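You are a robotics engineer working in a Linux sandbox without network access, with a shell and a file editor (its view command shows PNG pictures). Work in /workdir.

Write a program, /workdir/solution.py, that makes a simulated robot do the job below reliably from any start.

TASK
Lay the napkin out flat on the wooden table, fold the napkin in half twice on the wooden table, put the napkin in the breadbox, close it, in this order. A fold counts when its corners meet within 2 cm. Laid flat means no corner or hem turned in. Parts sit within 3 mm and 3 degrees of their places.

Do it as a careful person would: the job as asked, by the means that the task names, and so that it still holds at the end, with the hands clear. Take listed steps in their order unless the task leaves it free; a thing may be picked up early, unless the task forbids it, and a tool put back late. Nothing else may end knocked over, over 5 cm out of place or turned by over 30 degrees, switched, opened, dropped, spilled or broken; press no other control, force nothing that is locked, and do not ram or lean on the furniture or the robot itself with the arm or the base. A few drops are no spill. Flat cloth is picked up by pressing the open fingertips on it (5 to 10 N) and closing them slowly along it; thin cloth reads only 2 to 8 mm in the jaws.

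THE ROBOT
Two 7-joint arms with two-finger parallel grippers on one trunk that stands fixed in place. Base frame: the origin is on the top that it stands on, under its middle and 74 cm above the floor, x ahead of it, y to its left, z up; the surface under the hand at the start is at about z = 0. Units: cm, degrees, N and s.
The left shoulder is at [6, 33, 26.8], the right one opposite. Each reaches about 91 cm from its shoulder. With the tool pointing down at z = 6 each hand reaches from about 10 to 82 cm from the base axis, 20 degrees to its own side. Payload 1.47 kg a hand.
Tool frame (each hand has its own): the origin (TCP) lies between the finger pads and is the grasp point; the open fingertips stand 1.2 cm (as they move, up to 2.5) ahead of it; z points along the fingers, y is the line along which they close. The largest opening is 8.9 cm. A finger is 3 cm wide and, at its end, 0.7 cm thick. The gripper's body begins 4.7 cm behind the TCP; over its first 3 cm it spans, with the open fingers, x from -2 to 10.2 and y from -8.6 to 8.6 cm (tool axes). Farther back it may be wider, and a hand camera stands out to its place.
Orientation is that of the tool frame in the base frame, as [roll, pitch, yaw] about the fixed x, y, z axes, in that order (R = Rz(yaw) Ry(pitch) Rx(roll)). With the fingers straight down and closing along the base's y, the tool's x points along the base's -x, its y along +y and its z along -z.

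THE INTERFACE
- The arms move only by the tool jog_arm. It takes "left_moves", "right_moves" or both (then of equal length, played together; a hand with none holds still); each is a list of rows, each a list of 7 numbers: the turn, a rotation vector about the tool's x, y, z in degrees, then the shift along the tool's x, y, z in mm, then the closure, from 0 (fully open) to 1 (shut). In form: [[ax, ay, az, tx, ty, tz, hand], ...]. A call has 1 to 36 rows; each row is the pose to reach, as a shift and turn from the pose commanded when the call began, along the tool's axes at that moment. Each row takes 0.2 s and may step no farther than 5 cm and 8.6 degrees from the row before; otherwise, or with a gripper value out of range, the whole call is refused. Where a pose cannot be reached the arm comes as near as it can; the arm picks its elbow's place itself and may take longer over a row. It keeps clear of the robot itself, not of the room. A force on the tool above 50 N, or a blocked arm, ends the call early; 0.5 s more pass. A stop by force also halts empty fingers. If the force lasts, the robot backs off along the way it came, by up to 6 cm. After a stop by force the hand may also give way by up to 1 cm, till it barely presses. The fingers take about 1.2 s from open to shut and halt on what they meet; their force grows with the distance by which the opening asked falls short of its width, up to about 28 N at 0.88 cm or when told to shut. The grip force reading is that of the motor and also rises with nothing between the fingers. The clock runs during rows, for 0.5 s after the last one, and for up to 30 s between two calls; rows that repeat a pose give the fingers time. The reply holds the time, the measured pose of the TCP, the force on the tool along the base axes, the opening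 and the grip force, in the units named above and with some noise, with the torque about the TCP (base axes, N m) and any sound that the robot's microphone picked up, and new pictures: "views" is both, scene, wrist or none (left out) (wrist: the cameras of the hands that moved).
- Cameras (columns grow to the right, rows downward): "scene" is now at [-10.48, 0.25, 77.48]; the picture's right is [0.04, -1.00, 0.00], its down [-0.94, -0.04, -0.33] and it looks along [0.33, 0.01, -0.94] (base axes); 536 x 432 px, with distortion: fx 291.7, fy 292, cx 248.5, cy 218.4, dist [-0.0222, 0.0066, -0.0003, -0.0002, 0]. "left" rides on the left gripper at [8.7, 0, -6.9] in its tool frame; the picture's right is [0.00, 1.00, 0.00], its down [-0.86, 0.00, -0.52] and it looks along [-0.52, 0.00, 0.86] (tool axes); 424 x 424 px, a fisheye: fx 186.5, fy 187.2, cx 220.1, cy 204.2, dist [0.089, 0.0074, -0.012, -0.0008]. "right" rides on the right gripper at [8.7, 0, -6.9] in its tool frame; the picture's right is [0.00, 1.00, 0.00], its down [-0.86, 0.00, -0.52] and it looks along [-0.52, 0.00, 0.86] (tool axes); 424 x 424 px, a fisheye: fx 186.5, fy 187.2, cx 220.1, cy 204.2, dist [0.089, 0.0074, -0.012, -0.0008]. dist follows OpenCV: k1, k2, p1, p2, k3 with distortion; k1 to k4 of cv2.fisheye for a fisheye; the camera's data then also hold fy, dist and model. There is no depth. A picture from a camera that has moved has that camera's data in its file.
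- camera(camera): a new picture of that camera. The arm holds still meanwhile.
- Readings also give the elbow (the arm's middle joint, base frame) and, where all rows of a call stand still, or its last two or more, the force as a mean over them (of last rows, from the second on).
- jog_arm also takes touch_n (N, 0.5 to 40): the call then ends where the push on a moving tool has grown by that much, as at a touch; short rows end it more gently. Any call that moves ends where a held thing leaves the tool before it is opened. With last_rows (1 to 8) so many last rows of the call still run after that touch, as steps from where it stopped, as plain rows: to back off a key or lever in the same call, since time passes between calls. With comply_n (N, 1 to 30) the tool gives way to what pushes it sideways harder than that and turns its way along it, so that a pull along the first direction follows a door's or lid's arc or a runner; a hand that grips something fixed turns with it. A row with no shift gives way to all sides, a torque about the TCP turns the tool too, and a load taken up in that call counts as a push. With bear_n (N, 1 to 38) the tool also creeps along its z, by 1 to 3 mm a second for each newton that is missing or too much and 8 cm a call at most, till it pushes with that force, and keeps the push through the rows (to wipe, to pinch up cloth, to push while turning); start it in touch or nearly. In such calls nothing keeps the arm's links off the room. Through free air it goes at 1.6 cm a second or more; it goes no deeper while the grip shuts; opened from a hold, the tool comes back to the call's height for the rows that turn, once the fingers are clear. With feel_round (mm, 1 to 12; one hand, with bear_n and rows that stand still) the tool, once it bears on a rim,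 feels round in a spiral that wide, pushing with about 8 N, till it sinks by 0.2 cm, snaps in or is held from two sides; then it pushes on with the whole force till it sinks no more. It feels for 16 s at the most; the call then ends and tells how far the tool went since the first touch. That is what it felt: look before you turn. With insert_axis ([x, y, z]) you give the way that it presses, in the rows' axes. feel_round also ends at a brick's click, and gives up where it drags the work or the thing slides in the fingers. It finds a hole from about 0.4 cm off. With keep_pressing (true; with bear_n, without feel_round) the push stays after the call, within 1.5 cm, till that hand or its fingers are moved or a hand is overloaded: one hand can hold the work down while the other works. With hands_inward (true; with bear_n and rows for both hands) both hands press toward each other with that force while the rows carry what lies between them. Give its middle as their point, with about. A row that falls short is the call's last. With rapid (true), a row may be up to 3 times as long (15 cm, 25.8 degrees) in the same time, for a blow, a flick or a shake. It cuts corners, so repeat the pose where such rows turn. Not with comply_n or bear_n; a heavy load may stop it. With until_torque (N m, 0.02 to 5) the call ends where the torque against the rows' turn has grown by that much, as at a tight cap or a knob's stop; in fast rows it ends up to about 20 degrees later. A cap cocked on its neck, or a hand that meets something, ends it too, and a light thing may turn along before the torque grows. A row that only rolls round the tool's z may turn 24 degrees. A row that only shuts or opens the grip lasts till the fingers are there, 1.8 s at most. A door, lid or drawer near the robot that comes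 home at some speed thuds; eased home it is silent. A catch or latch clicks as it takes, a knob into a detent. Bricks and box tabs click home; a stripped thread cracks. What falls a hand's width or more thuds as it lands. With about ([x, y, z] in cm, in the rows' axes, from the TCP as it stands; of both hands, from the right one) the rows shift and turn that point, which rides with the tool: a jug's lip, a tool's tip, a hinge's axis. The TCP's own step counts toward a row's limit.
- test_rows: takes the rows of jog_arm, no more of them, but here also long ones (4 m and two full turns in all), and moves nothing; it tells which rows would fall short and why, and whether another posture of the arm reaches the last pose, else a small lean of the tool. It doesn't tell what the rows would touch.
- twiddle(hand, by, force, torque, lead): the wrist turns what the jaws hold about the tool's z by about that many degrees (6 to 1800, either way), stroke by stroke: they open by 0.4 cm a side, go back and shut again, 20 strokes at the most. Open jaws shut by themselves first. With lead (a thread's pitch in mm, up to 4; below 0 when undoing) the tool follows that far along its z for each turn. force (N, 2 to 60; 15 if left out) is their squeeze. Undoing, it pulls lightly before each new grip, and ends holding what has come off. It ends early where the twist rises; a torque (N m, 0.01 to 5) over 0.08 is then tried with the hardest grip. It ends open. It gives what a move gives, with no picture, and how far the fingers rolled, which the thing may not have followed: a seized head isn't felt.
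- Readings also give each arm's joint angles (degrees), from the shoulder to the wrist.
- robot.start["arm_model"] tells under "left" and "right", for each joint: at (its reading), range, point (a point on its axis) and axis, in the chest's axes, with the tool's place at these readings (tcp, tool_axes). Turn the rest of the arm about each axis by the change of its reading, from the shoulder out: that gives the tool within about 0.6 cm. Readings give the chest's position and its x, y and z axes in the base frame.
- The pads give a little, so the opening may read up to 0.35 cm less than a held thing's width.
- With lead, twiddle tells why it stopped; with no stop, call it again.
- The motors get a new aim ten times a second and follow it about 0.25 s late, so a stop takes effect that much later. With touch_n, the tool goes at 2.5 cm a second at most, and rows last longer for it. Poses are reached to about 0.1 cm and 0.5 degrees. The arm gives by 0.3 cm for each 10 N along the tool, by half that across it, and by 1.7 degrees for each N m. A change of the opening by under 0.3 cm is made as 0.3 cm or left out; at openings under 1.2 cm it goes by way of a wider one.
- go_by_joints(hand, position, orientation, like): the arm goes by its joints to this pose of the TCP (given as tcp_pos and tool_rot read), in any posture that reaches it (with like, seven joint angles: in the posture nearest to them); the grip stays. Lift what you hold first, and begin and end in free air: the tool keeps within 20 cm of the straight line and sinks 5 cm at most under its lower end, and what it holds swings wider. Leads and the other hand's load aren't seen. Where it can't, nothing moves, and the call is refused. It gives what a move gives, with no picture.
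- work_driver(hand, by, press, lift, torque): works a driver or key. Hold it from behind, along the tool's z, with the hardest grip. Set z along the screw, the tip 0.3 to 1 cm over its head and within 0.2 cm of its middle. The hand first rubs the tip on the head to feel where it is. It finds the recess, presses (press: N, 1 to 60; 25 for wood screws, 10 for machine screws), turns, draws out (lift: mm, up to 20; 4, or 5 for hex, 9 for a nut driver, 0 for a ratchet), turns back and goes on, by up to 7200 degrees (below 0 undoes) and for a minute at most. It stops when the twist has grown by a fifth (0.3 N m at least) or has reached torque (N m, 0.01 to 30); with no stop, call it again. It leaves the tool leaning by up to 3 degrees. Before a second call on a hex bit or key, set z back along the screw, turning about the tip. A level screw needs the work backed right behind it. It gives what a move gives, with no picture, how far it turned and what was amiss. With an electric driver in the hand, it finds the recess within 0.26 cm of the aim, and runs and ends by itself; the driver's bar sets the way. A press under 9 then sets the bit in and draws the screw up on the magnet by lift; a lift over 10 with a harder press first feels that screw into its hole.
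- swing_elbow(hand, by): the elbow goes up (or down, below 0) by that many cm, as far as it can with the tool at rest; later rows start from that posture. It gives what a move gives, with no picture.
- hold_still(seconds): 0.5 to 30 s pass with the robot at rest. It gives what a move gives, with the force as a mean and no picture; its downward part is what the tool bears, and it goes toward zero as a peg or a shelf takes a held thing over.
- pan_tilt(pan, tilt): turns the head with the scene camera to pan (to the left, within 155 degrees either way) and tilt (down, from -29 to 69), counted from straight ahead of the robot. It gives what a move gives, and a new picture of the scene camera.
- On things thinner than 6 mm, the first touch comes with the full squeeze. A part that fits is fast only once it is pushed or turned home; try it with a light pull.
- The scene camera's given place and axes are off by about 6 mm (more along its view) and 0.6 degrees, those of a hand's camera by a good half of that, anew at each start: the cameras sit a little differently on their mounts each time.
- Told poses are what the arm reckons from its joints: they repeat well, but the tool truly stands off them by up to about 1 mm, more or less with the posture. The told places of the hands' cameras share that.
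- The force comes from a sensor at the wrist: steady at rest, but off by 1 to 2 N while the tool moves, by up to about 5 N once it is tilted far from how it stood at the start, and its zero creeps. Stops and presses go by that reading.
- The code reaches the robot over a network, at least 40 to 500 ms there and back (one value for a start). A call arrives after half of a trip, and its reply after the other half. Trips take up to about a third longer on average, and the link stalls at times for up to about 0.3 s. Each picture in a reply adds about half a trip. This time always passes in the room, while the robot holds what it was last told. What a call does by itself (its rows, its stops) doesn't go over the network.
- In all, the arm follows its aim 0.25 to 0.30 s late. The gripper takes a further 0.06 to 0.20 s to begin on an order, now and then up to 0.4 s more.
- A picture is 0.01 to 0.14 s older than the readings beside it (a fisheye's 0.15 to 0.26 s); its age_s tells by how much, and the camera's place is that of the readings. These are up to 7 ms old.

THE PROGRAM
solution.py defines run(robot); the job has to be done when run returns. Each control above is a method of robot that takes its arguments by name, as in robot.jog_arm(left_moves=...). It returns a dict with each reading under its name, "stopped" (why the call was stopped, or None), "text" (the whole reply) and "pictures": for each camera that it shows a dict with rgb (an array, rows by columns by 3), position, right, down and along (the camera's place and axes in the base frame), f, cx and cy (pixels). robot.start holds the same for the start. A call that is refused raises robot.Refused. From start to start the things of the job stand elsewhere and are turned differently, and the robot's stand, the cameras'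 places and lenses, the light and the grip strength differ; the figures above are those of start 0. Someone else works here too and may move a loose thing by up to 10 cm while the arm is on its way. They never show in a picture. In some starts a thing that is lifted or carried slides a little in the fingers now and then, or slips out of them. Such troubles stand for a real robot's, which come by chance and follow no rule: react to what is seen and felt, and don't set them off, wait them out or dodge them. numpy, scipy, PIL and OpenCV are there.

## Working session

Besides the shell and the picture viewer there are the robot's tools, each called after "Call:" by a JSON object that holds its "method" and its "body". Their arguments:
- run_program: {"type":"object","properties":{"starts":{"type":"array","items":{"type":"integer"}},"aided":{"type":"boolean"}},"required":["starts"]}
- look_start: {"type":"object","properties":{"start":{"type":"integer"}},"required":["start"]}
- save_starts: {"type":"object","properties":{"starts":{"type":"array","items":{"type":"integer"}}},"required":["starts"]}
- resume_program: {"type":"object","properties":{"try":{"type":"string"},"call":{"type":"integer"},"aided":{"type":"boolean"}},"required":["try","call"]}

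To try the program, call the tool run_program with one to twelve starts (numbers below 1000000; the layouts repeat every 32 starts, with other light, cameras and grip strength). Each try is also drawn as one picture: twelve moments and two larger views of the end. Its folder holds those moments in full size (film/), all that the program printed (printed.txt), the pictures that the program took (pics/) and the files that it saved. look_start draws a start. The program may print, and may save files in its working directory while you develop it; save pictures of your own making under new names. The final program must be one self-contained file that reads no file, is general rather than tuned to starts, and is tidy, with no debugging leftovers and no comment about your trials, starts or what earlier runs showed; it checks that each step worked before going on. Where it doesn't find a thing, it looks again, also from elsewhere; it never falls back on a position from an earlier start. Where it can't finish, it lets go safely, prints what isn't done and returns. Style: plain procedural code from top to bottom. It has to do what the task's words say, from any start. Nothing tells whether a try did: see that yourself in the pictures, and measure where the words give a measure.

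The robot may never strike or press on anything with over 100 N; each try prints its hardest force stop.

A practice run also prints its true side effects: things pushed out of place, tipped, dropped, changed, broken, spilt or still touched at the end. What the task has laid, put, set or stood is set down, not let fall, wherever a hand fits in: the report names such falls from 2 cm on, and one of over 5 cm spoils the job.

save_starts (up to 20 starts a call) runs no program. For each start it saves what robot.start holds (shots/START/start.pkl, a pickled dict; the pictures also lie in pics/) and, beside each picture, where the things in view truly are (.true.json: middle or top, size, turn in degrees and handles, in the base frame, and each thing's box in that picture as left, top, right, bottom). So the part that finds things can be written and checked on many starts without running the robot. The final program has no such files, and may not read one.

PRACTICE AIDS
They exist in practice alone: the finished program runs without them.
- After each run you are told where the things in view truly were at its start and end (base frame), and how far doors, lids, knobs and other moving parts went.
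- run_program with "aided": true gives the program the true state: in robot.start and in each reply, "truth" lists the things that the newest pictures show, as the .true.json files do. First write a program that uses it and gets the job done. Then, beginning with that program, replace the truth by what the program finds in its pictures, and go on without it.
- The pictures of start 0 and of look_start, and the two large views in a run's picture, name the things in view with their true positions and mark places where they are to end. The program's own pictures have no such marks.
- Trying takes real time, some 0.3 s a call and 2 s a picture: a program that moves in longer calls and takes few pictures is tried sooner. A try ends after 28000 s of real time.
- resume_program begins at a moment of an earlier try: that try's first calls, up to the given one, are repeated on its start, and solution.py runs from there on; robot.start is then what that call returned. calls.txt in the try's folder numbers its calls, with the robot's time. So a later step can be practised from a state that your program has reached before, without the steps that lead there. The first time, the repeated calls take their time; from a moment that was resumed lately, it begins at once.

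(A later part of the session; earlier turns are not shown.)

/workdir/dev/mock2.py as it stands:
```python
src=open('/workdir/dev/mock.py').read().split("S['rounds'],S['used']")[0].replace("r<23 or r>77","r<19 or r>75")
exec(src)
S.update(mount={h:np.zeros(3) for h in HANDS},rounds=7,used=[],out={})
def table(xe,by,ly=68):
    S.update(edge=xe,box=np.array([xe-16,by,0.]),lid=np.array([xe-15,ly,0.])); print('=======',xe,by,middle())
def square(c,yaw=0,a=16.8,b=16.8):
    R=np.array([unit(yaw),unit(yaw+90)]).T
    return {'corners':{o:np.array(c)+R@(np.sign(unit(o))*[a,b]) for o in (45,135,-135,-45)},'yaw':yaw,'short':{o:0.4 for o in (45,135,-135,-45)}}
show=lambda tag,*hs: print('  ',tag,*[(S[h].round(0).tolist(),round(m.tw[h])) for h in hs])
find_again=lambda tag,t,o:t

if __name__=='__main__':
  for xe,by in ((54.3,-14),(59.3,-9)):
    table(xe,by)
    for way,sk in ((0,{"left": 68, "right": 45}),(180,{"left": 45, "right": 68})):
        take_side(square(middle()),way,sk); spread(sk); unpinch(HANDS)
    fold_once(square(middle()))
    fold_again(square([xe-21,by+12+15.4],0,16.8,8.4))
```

```bash
cd /workdir; cat dev/vis.py dev/vbox.py; cat dev/r17.py dev/res.py; cat dev/mock9.py
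```

```text
RES = 0.2
X0, X1, Y0, Y1 = -24.0, 72.0, -50.0, 100.0
GX, GY = np.meshgrid(np.arange(X1, X0, -RES), np.arange(Y1, Y0, -RES), indexing="ij")


def project(pic, pts):
    d = np.asarray(pts, float) - pic["position"]
    x, y, z = d @ pic["right"], d @ pic["down"], d @ pic["along"]
    k = pic["dist"]
    if pic["model"] == "fisheye":
        r = np.hypot(x, y) + 1e-9
        th = np.arctan2(r, z)
        s = th * (1 + k[0] * th**2 + k[1] * th**4 + k[2] * th**6 + k[3] * th**8) / r
        a, b, ok = x * s, y * s, th < 1.06
    else:
        zz = np.maximum(z, 1e-3)
        x, y = x / zz, y / zz
        r2 = np.minimum(x * x + y * y, 4.0)
        s = 1 + k[0] * r2 + k[1] * r2**2 + k[4] * r2**3
        a = x * s + 2 * k[2] * x * y + k[3] * (r2 + 2 * x * x)
        b = y * s + k[2] * (r2 + 2 * y * y) + 2 * k[3] * x * y
        ok = z > 1
    u, v = pic["f"] * a + pic["cx"], pic["fy"] * b + pic["cy"]
    h, w = pic["rgb"].shape[:2]
    return u, v, ok & (u > 1) & (u < w - 2) & (v > 1) & (v < h - 2)


def to_xy(cols_rows):
    p = np.asarray(cols_rows, float)
    return np.stack([X1 - p[..., 1] * RES, Y1 - p[..., 0] * RES], -1)


def to_px(xy):
    p = np.asarray(xy, float)
    return np.stack([(Y1 - p[..., 1]) / RES, (X1 - p[..., 0]) / RES], -1)


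def sample(img, xy):
    p = to_px(xy).astype(np.float32)
    q = p.reshape(-1, 1, 2) if p.ndim != 3 else p
    return cv2.remap(img.astype(np.float32), q[..., 0], q[..., 1], cv2.INTER_LINEAR).reshape(p.shape[:-1])


def disc(cm):
    n = 2 * int(round(cm / RES)) + 1
    return cv2.getStructuringElement(cv2.MORPH_ELLIPSE, (n, n))


def own_hand(pic):
    """Pixels of a hand camera that show its own fingers or housing."""
    g = cv2.GaussianBlur(pic["rgb"].max(2).astype(np.float32), (0, 0), 0.8)
    hide = np.zeros(g.shape, np.uint8)
    if pic["model"] == "fisheye":
        hide[215:] = g[215:] < 0.36 * np.percentile(g[40:300, 100:330], 70)
        hide = cv2.dilate(cv2.morphologyEx(hide, cv2.MORPH_OPEN, np.ones((5, 5), np.uint8)), np.ones((5, 5), np.uint8))
        hide[322:] = 1
    return hide


def top_view(pic, z=0.15):
    u, v, ok = project(pic, np.stack([GX, GY, np.full_like(GX, z)], -1))
    u, v = u.astype(np.float32), v.astype(np.float32)
    ok &= cv2.remap(own_hand(pic), u, v, cv2.INTER_NEAREST) == 0
    src = pic["rgb"].astype(np.float32)
    rgb = cv2.GaussianBlur(cv2.remap(cv2.GaussianBlur(src, (0, 0), 0.5), u, v, cv2.INTER_LINEAR), (0, 0), 0.7)
    log = np.log(rgb + 2)
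    red, yellow = log[..., 0] - log[..., 1], log[..., 1] - log[..., 2]
    on = ok & (GX > -10) & (GX < 52) & (GY > -45) & (GY < 80)
    bright = on & (log[..., 1] > np.percentile(log[..., 1][on], 30))
    wood = bright & (yellow > np.percentile(yellow[bright], 80) - 0.1)
    wood &= red < np.percentile(red[wood], 30) + 0.06
    return {"rgb": rgb, "ok": ok, "red": red - np.median(red[wood]), "yellow": yellow - np.median(yellow[wood]), "light": log[..., 1] - np.median(log[..., 1][wood]), "eye": np.array(pic["position"])}


def cloth_mask(view):
    checks = (view["ok"] & (view["red"] > 0.36) & (view["yellow"] < -0.1 + 0.15 * view["red"])).astype(np.uint8)
    checks = cv2.morphologyEx(checks, cv2.MORPH_OPEN, np.ones((2, 2), np.uint8))
    if checks.sum() < 30:
        return np.zeros_like(checks)
    near = cv2.dilate(checks, disc(3.0)) > 0
    inner = (cv2.dilate(checks, disc(1.0)) > 0) & (cv2.erode(near.astype(np.uint8), disc(3.0)) > 0) | (checks > 0)
    cloth = np.median(view["yellow"][inner])
    wood = (view["ok"] & ~near & (view["yellow"] > cloth + 0.06) & (view["red"] < 0.09)).astype(np.float32)
    level = (cloth + (cv2.GaussianBlur(view["yellow"] * wood, (0, 0), 12)) / (cv2.GaussianBlur(wood, (0, 0), 12) + 1e-3)) / 2
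    mask = (view["ok"] & near & ((view["yellow"] < level) & (GX < S.get("edge", X1) - 0.4) | (checks > 0))).astype(np.uint8)
    mask = cv2.morphologyEx(cv2.morphologyEx(mask, cv2.MORPH_CLOSE, disc(0.4)), cv2.MORPH_OPEN, np.ones((3, 3), np.uint8))
    n, labels = cv2.connectedComponents(mask)
    best = np.argmax(np.bincount(labels[checks > 0], minlength=n)[1:]) + 1
    rim = max(cv2.findContours((labels == best).astype(np.uint8), cv2.RETR_EXTERNAL, cv2.CHAIN_APPROX_NONE)[0], key=len)
    return cv2.drawContours(np.zeros_like(mask), [rim], 0, 1, -1)


def outline(mask):
    """The mask's rim as points 0.2 cm apart, counterclockwise seen from above."""
    rims = cv2.findContours(mask, cv2.RETR_EXTERNAL, cv2.CHAIN_APPROX_NONE)[0]
    if not rims:
        return np.zeros((0, 2))
    p = to_xy(max(rims, key=len)[:, 0])
    if np.sum(p[:, 0] * np.roll(p[:, 1], -1) - p[:, 1] * np.roll(p[:, 0], -1)) < 0:
        p = p[::-1]
    p = (p + np.roll(p, 1, 0) + np.roll(p, -1, 0)) / 3
    p = np.vstack([p, p[:1]])
    s = np.r_[0, np.cumsum(np.linalg.norm(np.diff(p, axis=0), axis=1))]
    t = np.arange(0, s[-1], 0.2)
    return np.stack([np.interp(t, s, p[:, 0]), np.interp(t, s, p[:, 1])], -1)


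CHECK = 2.96


def weave(view, mask, centres, spread=1.5):
    """Direction (modulo 90 degrees) and strength of the check pattern round each centre."""
    off = np.stack(np.meshgrid(*[np.arange(-3.2, 3.3, 0.4)] * 2), -1).reshape(-1, 2)
    pts = centres[:, None] + off
    w = sample(cv2.erode(mask, disc(0.2)), pts) * np.exp(-(off**2).sum(1) / (2 * spread**2))
    val = np.minimum(sample(view["red"], pts), 0.7)
    total = w.sum(1, keepdims=True) + 1e-6
    val = (val - (val * w).sum(1, keepdims=True) / total) * w / total
    turns = np.arange(0, 180, 3.0)
    amp = np.abs(val @ np.exp(2j * np.pi / CHECK * off @ unit(turns)))
    both = np.sqrt(amp[:, :30] * amp[:, 30:]) + (amp[:, :30] + amp[:, 30:]) / 2
    return turns[both.argmax(1)], both.max(1)


def survey(view, mask):
    """The rim with, for each point, its heading, its bend, and whether it runs along the weave as a hem does."""
    o = outline(mask)
    ahead, behind = np.roll(o, -6, 0) - o, o - np.roll(o, 6, 0)
    heading = np.degrees(np.arctan2(*(ahead + behind).T[::-1]))
    ahead, behind = np.roll(o, -12, 0) - np.roll(o, -2, 0), np.roll(o, 2, 0) - np.roll(o, 12, 0)
    bend = wrap(np.degrees(np.arctan2(*ahead.T[::-1]) - np.arctan2(*behind.T[::-1])))
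    grain, strength = weave(view, mask, o + 1.3 * unit(heading + 90).T)
    seen = sample(cv2.erode(view["ok"].astype(np.uint8), disc(0.6)), o) > 0.5
    skew = wrap(heading - grain, 90)
    return {"rim": o, "heading": heading, "bend": bend, "skew": skew, "strength": strength, "seen": seen, "hem": seen & (np.abs(skew) < 17) & (strength > 0.06)}


def hem_from(sv, i, way):
    """Index of the farthest rim point up to which a hem runs from the corner i."""
    n = len(sv["rim"])
    end, misses = i, 0
    for k in range(6, min(190, n // 2)):
        j = (i + way * k) % n
        if sv["hem"][j]:
            end, misses = j, max(0, misses - 1)
        else:
            misses += 1
        if misses > 11 or (k > 12 and abs(sv["bend"][j]) > 50):
            break
    return end


def tips(sv, least=50):
    """Convex points of the rim, each with the two hems that leave it."""
    b, o = sv["bend"], sv["rim"]
    found = []
    for i in np.flatnonzero((b > least) & sv["seen"]):
        if b[i] < np.roll(b, 10 - i)[:21].max():
            continue
        ends = [hem_from(sv, i, way) for way in (1, -1)]
        found.append({"i": i, "at": o[i], "bend": b[i], "ends": ends, "runs": [float(np.linalg.norm(o[j] - o[i])) for j in ends],
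                      "out": angle(o[i] - (o[(i + 12) % len(o)] + o[i - 12]) / 2)})
    return found


SIDE, RIM, PLATE, KNOB = 24.0, 5.0, 1.2, 3.0


def brown_mask(view):
    cloth = cv2.dilate(cloth_mask(view), disc(0.4)) > 0
    brown = view["ok"] & ~cloth & (view["red"] > 0.035) & (view["red"] - 0.2 * view["light"] > 0.13) & (view["light"] < -0.1)
    return brown.astype(np.float32), view["ok"] & ~cloth


def find_square(view, top, near, within=12):
    """Best place of a brown square block of this height, as (score, [x, y, yaw]); the view is one of the table's plane."""
    tone = 4 * np.clip(view["red"], 0, 0.3) - 0.5 * np.clip(view["light"], -1.6, 0.3)
    tone[view["yellow"] + view["red"] < -0.2] = 0
    tone[~brown_mask(view)[1]] = np.nan
    eye = view["eye"]
    along = np.linspace(-11, 11, 12)

    def score(centres, yaw):
        total = 0
        for k in range(4):
            n, t = unit(yaw + 90 * k), unit(yaw + 90 * k + 90)
            p = centres[:, None] + n * SIDE / 2 + along[:, None] * t
            z = np.where((eye[:2] - centres) @ n > SIDE / 2, 0, top)[:, None, None]
            p = eye[:2] + (p - eye[:2]) * eye[2] / (eye[2] - z)
            total = total + np.nan_to_num(np.clip(sample(tone, p - 0.7 * n) - sample(tone, p + 0.7 * n), -0.3, 0.6), nan=0.1).mean(1) / 4
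        return total

    best = (0.0, np.r_[near[:2], 0.0])
    for reach, step, turns in ((within, 1.0, np.arange(-45, 45, 5.0)), (1, 0.2, np.arange(-4, 4.1, 1))):
        grid = best[1][:2] + np.stack(np.meshgrid(*[np.arange(-reach, reach + 0.01, step)] * 2), -1).reshape(-1, 2)
        for yaw in best[1][2] + turns:
            s = score(grid, yaw)
            if s.max() > best[0]:
                best = (float(s.max()), np.r_[grid[s.argmax()], wrap(yaw, 90)])
    return best


def find_knob(view, near=None, reach=14):
    """The grey spot with brown wood all round it, as (score, place)."""
    def ring(img, inner, outer):
        kernel = disc(outer).astype(np.float32)
        if inner:
            m = int(round((outer - inner) / RES))
            kernel[m:-m, m:-m] -= disc(inner)
        return cv2.filter2D(img.astype(np.float32), -1, kernel / kernel.sum())
    brown, seen = brown_mask(view)
    grey = np.where(view["ok"], np.clip(-(view["red"] + 0.5 * view["yellow"]) * 5 + 0.2, 0, 1), 0)
    around = ring(brown, 2.6, 6.0) / (ring(view["ok"], 2.6, 6.0) + 0.05)
    score = ring(grey, 0, 1.6) * np.clip((around - 0.45) / 0.3, 0, 1)
    if near is not None:
        score = score * (np.hypot(GX - near[0], GY - near[1]) < reach)
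    i = np.unravel_index(score.argmax(), score.shape)
    w = grey * (np.hypot(GX - GX[i], GY - GY[i]) < 2.4) + 1e-12
    return float(score[i]), np.array([(GX * w).sum(), (GY * w).sum()]) / w.sum()


def far_edge(view, y0, y1):
    """Where the table ends between these two y, or None."""
    cols = (GY[0] > y0) & (GY[0] < y1)
    bare = view["ok"] & (cloth_mask(view) == 0)
    step = 0
    for level in (view["light"], 2 * view["yellow"]):
        level = np.where(bare, level, np.nan)[:, cols]
        step = step + np.nan_to_num(np.minimum(np.abs(np.roll(level, -4, 0) - np.roll(level, 4, 0)), 0.6)).mean(1) * (GX[:, 0] > 40)
    w = np.maximum(step - 0.6 * step.max(), 0) * (np.abs(GX[:, 0] - GX[step.argmax(), 0]) < 2)
    return float(w @ GX[:, 0] / w.sum()) if step.max() > 0.15 else None


def fit_square(pic, centre, yaw, z):
    """Fits a square's top to its edges in the picture: x, y, yaw, height and the slopes along x and y, or None."""
    logs = np.log(cv2.GaussianBlur(pic["rgb"].astype(np.float32), (0, 0), 0.7) + 2)
    tone = 3 * (logs[..., 0] - logs[..., 1]) - logs[..., 1]
    tone[cv2.dilate(own_hand(pic), np.ones((3, 3), np.uint8)) > 0] = np.nan
    eye = np.array(pic["position"])
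    fit = np.array([*centre, yaw, z, 0.0, 0.0])
    for reach in (2.4, 1.2, 0.8, 0.8):
        d = np.linspace(-reach, reach, 49)
        rows, gaps, sides = [], [], []
        for k in range(4):
            n, t = unit(fit[2] + 90 * k), unit(fit[2] + 90 * k + 90)
            for s in np.linspace(-10.5, 10.5, 22):
                p = n * (SIDE / 2 + d[:, None, None]) + t * (s + np.linspace(-0.4, 0.4, 5)[:, None])
                u, v, ok = project(pic, np.dstack([p + fit[:2], fit[3] + p @ np.radians(fit[4:])]))
                line = np.where(ok, cv2.remap(tone, u.astype(np.float32), v.astype(np.float32), cv2.INTER_LINEAR), np.nan).mean(1)
                lo, hi = np.flatnonzero(np.r_[True, np.isnan(line[:24])])[-1], 24 + np.flatnonzero(np.r_[np.isnan(line[24:]), True])[0]
                if lo > 19 or hi < 30:
                    continue
                rise = line[lo:hi] - line[hi - 3:hi].mean()
                inside = np.flatnonzero(rise > 0.45)
                if len(inside) < 3 or inside[-1] > len(rise) - 5:
                    continue
                j = inside[-1] + np.argmax(rise[inside[-1]:] < 0.3)
                edge = np.interp(0.3, rise[[j, j - 1]], d[lo:hi][[j, j - 1]])
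                p = n * SIDE / 2 + t * s
                lever = n @ (p + fit[:2] - eye[:2]) / (eye[2] - fit[3])
                weight = 1 / (1 + max(lever, 0.5) ** 2)
                rows.append(weight * np.array([*n, -np.radians(s), lever, *(lever * np.radians(p))]))
                gaps.append(weight * edge)
                sides.append(k)
        if np.sum(np.bincount(sides, minlength=4) >= 5) < 3:
            return None
        rows, gaps, w = np.array(rows), np.array(gaps), np.ones(len(gaps))
        prior = np.diag([0, 0, 0, 0.05, 0.015, 0.015]) * (reach / 0.8) ** 2
        for _ in range(6):
            step = np.linalg.lstsq(np.vstack([rows * w[:, None], prior]), np.r_[gaps * w, prior @ (np.r_[fit[:3], z, 0, 0] - fit)], rcond=None)[0]
            miss = np.abs(gaps - rows @ step)
            w = 1 / np.sqrt(1 + (miss / (2 * np.median(miss) + 0.005)) ** 2)
        fit = fit + step
    return fit if np.median(miss) < 0.05 else None


def mount_error(pic):
    """How far a hand camera truly sits from its told place (right, down, along), from the outlines of its own open fingertips."""
    edges = [((x, 4.44, 1.2), (0, -0.7, 0.7)) for x in np.linspace(-1.1, 1.0, 8)]
    edges += [((1.5, y, 1.2), (0.7, 0, 0.7)) for y in np.linspace(4.65, 4.95, 8)]
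    edges += [((1.5, 5.14, z), (0.4, 0.9, 0)) for z in np.linspace(0.2, 0.9, 8)]
    at, out = (np.vstack([a, a * [1, -1, 1]]) for a in np.array(edges).transpose(1, 0, 2))
    tool = np.array([[0, 1, 0], [-0.856, 0, -0.517], [-0.517, 0, 0.856]])
    lens = {**pic, "position": np.zeros(3), "right": np.eye(3)[0], "down": np.eye(3)[1], "along": np.eye(3)[2]}
    grey = np.minimum(pic["rgb"].max(2), np.percentile(pic["rgb"].max(2)[230:270, 180:260], 30)).astype(np.float32)
    best = np.zeros(3)
    for reach, gap, blur in ((1.4, 0.2, 1.5), (0.3, 0.1, 1.0), (0.08, 0.1, 1.0)):
        img = cv2.GaussianBlur(grey, (0, 0), blur)
        grid = best + np.stack(np.meshgrid(*[np.linspace(-reach, reach, 15)] * 3), -1).reshape(-1, 3)
        score = 0
        for side in (1, -1):
            u, v, _ = project(lens, (at + side * gap * out - [8.7, 0, -6.9]) @ tool.T - grid[:, None])
            score = score + side * cv2.remap(img, u.astype(np.float32), v.astype(np.float32), cv2.INTER_LINEAR).mean(1)
        best = grid[score.argmax()]
    return best - MOUNT_BIAS, score.max() / grey.max()


MOUNT_BIAS = np.array([0.02, -0.19, 0.42])


def corrected(pic, error):
    return {**pic, "position": np.array(pic["position"]) + error @ np.array([pic["right"], pic["down"], pic["along"]])}


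def run(robot):
    restore(robot)
    r = rectangle(find_napkin("u")["rim"])
    r = fold_once(r); log("strip", is_strip(r))
    r = fold_again(r); log("packet", is_packet(r))
    r = stow(r); log("stowed", is_stowed(r))


def restore(robot):
    begin(robot)
    S.update(rounds=ROUNDS, real=1500, t0=time.time(), used=[], peek=True, second=5.4, down=35, out={}, skew=50, mount={"left": np.array([-0.209, 0.39, -0.02]), "right": np.array([-0.009, 0.359, -0.04])}, box=np.array([38.2, -13.6, 0.0]), lid=np.array([39.272, 66.91, -0.034]), edge=54.36)
exec(open('/workdir/dev/mock2.py').read().split("if __name__")[0])
log=lambda *a: None if 'press' in a[0] or 'hem?' in a[0] or a[0].startswith('  ') else print(*a)
state=lambda tag,*a: show(tag,*HANDS)
S.update(out={},second=5.4,down=35)
m.pic=L('048_start28/k129_u08.pkl')['pic']; V=top_view(m.pic)
take_middle=(lambda f: lambda r: (lambda: None)() or _tm(r))(0); _tm=lambda r: descend(reach_over({h:((r["corners"][45*s]+r["corners"][135*s])/2-[0,1.7*s],90) for h,s in SIDES},5.2))
def overview(tag,xy,z):
    rise(); park_right(); go('left',P(xy,z,0),0); return {**OV,'view':V}
for xe,by in ((54.3,-14),(59.3,-9),(59.3,-19),(54.3,-9)):
    table(xe,by); rise(); park_right()
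    r=square(middle(),0,17.1,17.1); r['sides']=np.full(4,34.); print(lies_well(r))
    OV=square(np.array([0.6*xe-0.9,max(27,by+39)])+6.3*unit(-34),-34,8.6,17.1)
    r=fold_once({**r,'view':V})
    OV=square([xe-11,max(15,by+30)],0,8.6,8.6)
    r=fold_again(r); print(S['root']); stow(r)
```

```bash
cd /workdir/runs; ls -d 054* | head -20; for d in 054_*; do echo "== $d"; grep -h -E "== misses|DONE|TROUBLE" $d/log.txt | cut -c1-120 | head -14; done; cat /tmp/op.py
```

```text
054_start0
054_start12
054_start13
054_start14
054_start15
054_start16
054_start18
054_start19
054_start20
054_start21
054_start22
054_start8
== 054_start0
DONE 1
  == misses [0.39 0.19]
DONE 2
  == misses {'left': np.float64(-0.05), 'right': np.float64(-0.01)}
DONE 3
DONE 4
== 054_start12
DONE 1
  == misses [0.25 0.38]
DONE 0
   TROUBLE: the napkin would not lie flat
== 054_start13
   TROUBLE: the napkin would not lie flat
== 054_start14
DONE 1
  == misses [0.34 0.15]
DONE 2
  == misses {'left': np.float64(0.02), 'right': np.float64(-0.29)}
DONE 3
DONE 4
== 054_start15
DONE 1
  == misses [ 0.16 -0.07]
DONE 2
  == misses {'left': np.float64(-0.14), 'right': np.float64(-0.02)}
DONE 3
DONE 4
   TROUBLE: the napkin was lost or a hand was stopped
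== 054_start16
DONE 1
  == misses [-0.15  0.07]
DONE 2
  == misses {'left': np.float64(0.03), 'right': np.float64(0.4)}
DONE 3
DONE 4
== 054_start18
DONE 1
  == misses [0.38 0.41]
DONE 2
  == misses {'left': np.float64(-0.24), 'right': np.float64(-0.43)}
DONE 3
DONE 4
== 054_start19
   TROUBLE: the napkin was lost or a hand was stopped
DONE 1
  == misses [ 0.53 -0.34]
   TROUBLE: the napkin was lost or a hand was stopped
DONE 0
   TROUBLE: the napkin would not lie flat
== 054_start20
   TROUBLE: the napkin would not lie flat
== 054_start21
DONE 1
  == misses [-0.28  0.95]
DONE 2
  == misses {'left': np.float64(-0.01), 'right': np.float64(-0.0)}
DONE 3
DONE 4
== 054_start22
   TROUBLE: the napkin was lost or a hand was stopped
   TROUBLE: the napkin would not lie flat
== 054_start8
DONE 1
  == misses [0.33 0.13]
DONE 2
  == misses {'left': np.float64(0.13), 'right': np.float64(0.35)}
DONE 3
DONE 4
import re,sys,glob,ast
import numpy as np
def unit(d): return np.array([np.cos(np.radians(d)),np.sin(np.radians(d))])
for s in sorted(int(d.split("start")[1]) for d in __import__("glob").glob(sys.argv[1]+"_*")):
    L=open(f'{sys.argv[1]}_start{s}/log.txt').read().split('\n')
    K=None; act=None; w=''
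    print('==',s)
    for i,l in enumerate(L):
        if l.startswith('FLAT'): print('   FLAT'); break
        if l.startswith('-> '): act=l[3:20].split('{')[0]; w=''; blocked=''
        if l.startswith('[gathered]'):
            for mm in L[i+1:i+3]:
                q=re.match(r'\s+(left|right) .*grip_width=([\d.\-]+)',mm)
                if q: w+=q.group(1)[0]+q.group(2)+' '
        if 'blocked' in l: blocked='B'
        if 'stretch' in l: w+='('+l.strip()[8:]+')'
        if 'TROUBLE' in l: blocked='LOST'
        m=re.match(r'\s+napkin (\[\[.*?\]\]) ([\d.]+) ([\d.]+)',l)
        if m and act and re.match(r'\[u',L[i-1]):
            K=np.array(ast.literal_eval(m.group(1)))
            if float(m.group(2))>0.88:
                c=K[:,:2].mean(0); K=np.array([K[np.argmax((K[:,:2]-c)@unit(a))] for a in (45,135,-135,-45)])
                d=np.linalg.norm(K[:,:2]-np.roll(K[:,:2],-1,0),axis=1)
                print(f'  {act:17s}',w,blocked,'=> sides',d.round(1),'z',K[:,2],m.group(2),m.group(3),'diag',np.linalg.norm(K[:2,:2]-K[2:,:2],axis=1).round(1))
            act=None
        if l.startswith('   close'): print('        flaws',l[l.index('flaws')+6:l.index('diag')])
```

```bash
cd /workdir/runs; for d in 054_* 053_*; do echo "== $d"; grep -A1 -h -E "^\[(Aend|Bend)\]" $d/log.txt >/dev/null; awk '/\[Aend\]|\[Bend\]/{f=1;tag=$1} f&&/rect/{sub(/.*yaw/,"yaw");print tag,$0;f=0} /== (Ae|Be|Ce)/{sub(/.*rel0/,"   rel0");print}' $d/log.txt | cut -c1-150; done
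```

```text
== 054_start0
[Aend] yaw -32 sides [16.7 34.3 17.1 34.4] short [0.7 0.8 0.1 0.3] area 580 dent 0.5
   rel0 [[17.9, 29.3, -0.9], [18.6, 28.7, -0.9], [0.2, -0.4, -0.7]] top 1.4 max 34.6
[Bend] yaw 0 sides [17.5 17.1 17.6 17.1] short [ 0.4 -0.  -0.   0.5] area 300 dent 0.4
   rel0 [[1.1, 0.9, 0.1], [0.9, 0.1, 0.0], [1.4, 0.5, 0.0]] top 2.1 max 1.5
   rel0 [[-1.0, 0.4, 0.4], [-0.2, -0.2, 0.1], [0.1, -0.1, 0.1]] top 2.4 max 1.2
== 054_start12
[Aend] yaw -34 sides [17.  34.  15.5 34. ] short [0.6 0.7 0.  0.3] area 554 dent 0.5
   rel0 [[-1.7, 9.9, 0.0], [19.9, 28.2, 0.2], [19.5, 27.8, 0.3]] top 1.9 max 34.5
== 054_start13
== 054_start14
[Aend] yaw -34 sides [17.3 33.9 17.  34.1] short [ 0.6 -0.   0.3  0.4] area 582 dent 0.5
   rel0 [[-0.2, 1.0, -0.3], [-19.3, -27.9, -0.3], [-19.9, -27.5, 0.9]] top 1.3 max 34.7
[Bend] yaw -5 sides [16.5 17.2 17.1 17.6] short [0.3 0.2 0.1 0.5] area 291 dent 0.4
   rel0 [[0.5, 0.2, -0.3], [0.4, 0.4, -0.5], [0.5, 0.5, -0.5]] top 2.2 max 0.9
   rel0 [[2.1, 3.3, 1.8], [2.1, 2.7, 1.2], [1.7, 0.5, -0.2]] top 2.7 max 4.3
== 054_start15
[Aend] yaw -32 sides [16.  33.7 16.7 34. ] short [0.3 0.  0.7 0.8] area 556 dent 0.6
   rel0 [[-17.7, -29.2, 0.0], [-16.8, -28.0, 0.0], [-9.4, -0.5, 0.3]] top 2.3 max 34.1
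[Bend] yaw 1 sides [18.  17.6 18.6 17.8] short [0.7 1.  0.1 1.2] area 317 dent 1.3
   rel0 [[-0.6, -0.2, 0.0], [-0.1, 0.5, 0.0], [1.7, 2.8, 0.0]] top 2.6 max 3.8
   rel0 [[1.1, 0.6, 0.0], [0.8, 0.9, 0.1], [2.5, 3.6, 0.2]] top 2.5 max 4.4
== 054_start16
[Aend] yaw -31 sides [16.8 34.3 17.  34.5] short [0.5 0.7 0.2 0.5] area 577 dent 0.6
   rel0 [[0.2, 0.4, 0.0], [17.7, 29.9, 0.0], [17.1, 29.8, 0.4]] top 2.0 max 34.7
[Bend] yaw 0 sides [17.5 17.3 16.9 17.6] short [0.2 0.6 0.2 0.5] area 298 dent 0.6
   rel0 [[0.7, 1.1, 0.0], [1.3, 0.7, 0.0], [1.3, 1.1, 0.6]] top 2.0 max 1.8
   rel0 [[1.2, 0.9, 0.2], [1.7, 2.5, 0.1], [1.6, 2.8, 0.8]] top 2.6 max 3.3
== 054_start18
[Aend] yaw -33 sides [17.2 34.1 16.7 34.3] short [0.8 0.4 0.4 0.7] area 574 dent 0.5
   rel0 [[0.9, -0.1, -0.1], [19.6, 28.0, -0.1], [17.8, 28.7, 0.7]] top 2.2 max 34.2
[Bend] yaw 0 sides [17.2 17.2 17.3 17.2] short [0.2 0.2 0.7 0.5] area 297 dent 0.5
   rel0 [[0.5, 0.0, 0.1], [0.1, -0.3, 0.2], [-0.4, 0.6, 1.2]] top 1.5 max 1.5
   rel0 [[0.4, 0.0, 0.1], [0.1, -0.2, 0.1], [-2.9, -0.3, 0.9]] top 2.4 max 3.4
== 054_start19
== 054_start20
== 054_start21
[Aend] yaw -32 sides [16.2 34.5 18.3 35. ] short [0.7 0.2 0.5 1.4] area 601 dent 1.3
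   rel0 [[18.9, 27.9, 0.0], [19.9, 29.8, -0.2], [3.6, -0.2, -0.1]] top 1.5 max 35.8
[Bend] yaw 0 sides [18.1 17.6 18.6 18. ] short [0.5 0.8 1.  0.7] area 318 dent 1.2
   rel0 [[1.0, 0.1, 0.6], [2.6, -1.3, 0.0], [-0.4, -2.4, 0.0]] top 1.8 max 3.2
   rel0 [[-1.4, 0.2, 0.3], [0.6, -2.2, 0.9], [-1.5, -2.9, 0.0]] top 2.6 max 3.3
== 054_start22
== 054_start8
[Aend] yaw -32 sides [17.2 34.2 17.2 34.3] short [ 0.7  0.9 -0.1  0.7] area 588 dent 0.7
   rel0 [[-0.5, 0.7, 0.4], [-17.7, -28.7, 0.1], [-18.1, -29.2, 0.0]] top 1.6 max 34.7
[Bend] yaw 0 sides [17.4 17.3 17.5 17.4] short [0.2 0.1 0.4 0.5] area 303 dent 0.4
   rel0 [[0.1, 0.3, 0.6], [-1.4, -0.9, -0.4], [0.2, 0.0, -0.1]] top 2.1 max 2.2
   rel0 [[-0.5, 0.4, 0.7], [0.4, 0.0, -0.4], [0.4, -0.4, -0.1]] top 2.1 max 1.5
== 053_start0
[Aend] yaw -35 sides [17.  34.2 17.2 34.4] short [0.4 0.  0.  0.4] area 585 dent 0.5
   rel0 [[20.0, 28.1, 0.0], [20.4, 28.6, 0.0], [0.8, 0.7, 0.0]] top 1.0 max 35.1
[Bend] yaw 0 sides [17.5 17.2 17.4 17.2] short [-0.1  0.  -0.2  0.4] area 302 dent 0.2
   rel0 [[-0.3, -0.2, 0.1], [0.0, -0.7, 0.1], [-1.5, -0.6, 0.0]] top 1.5 max 1.6
   rel0 [[-0.3, 0.5, 0.1], [-0.7, -0.5, 0.2], [-0.3, 0.0, -0.1]] top 2.4 max 1.1
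```

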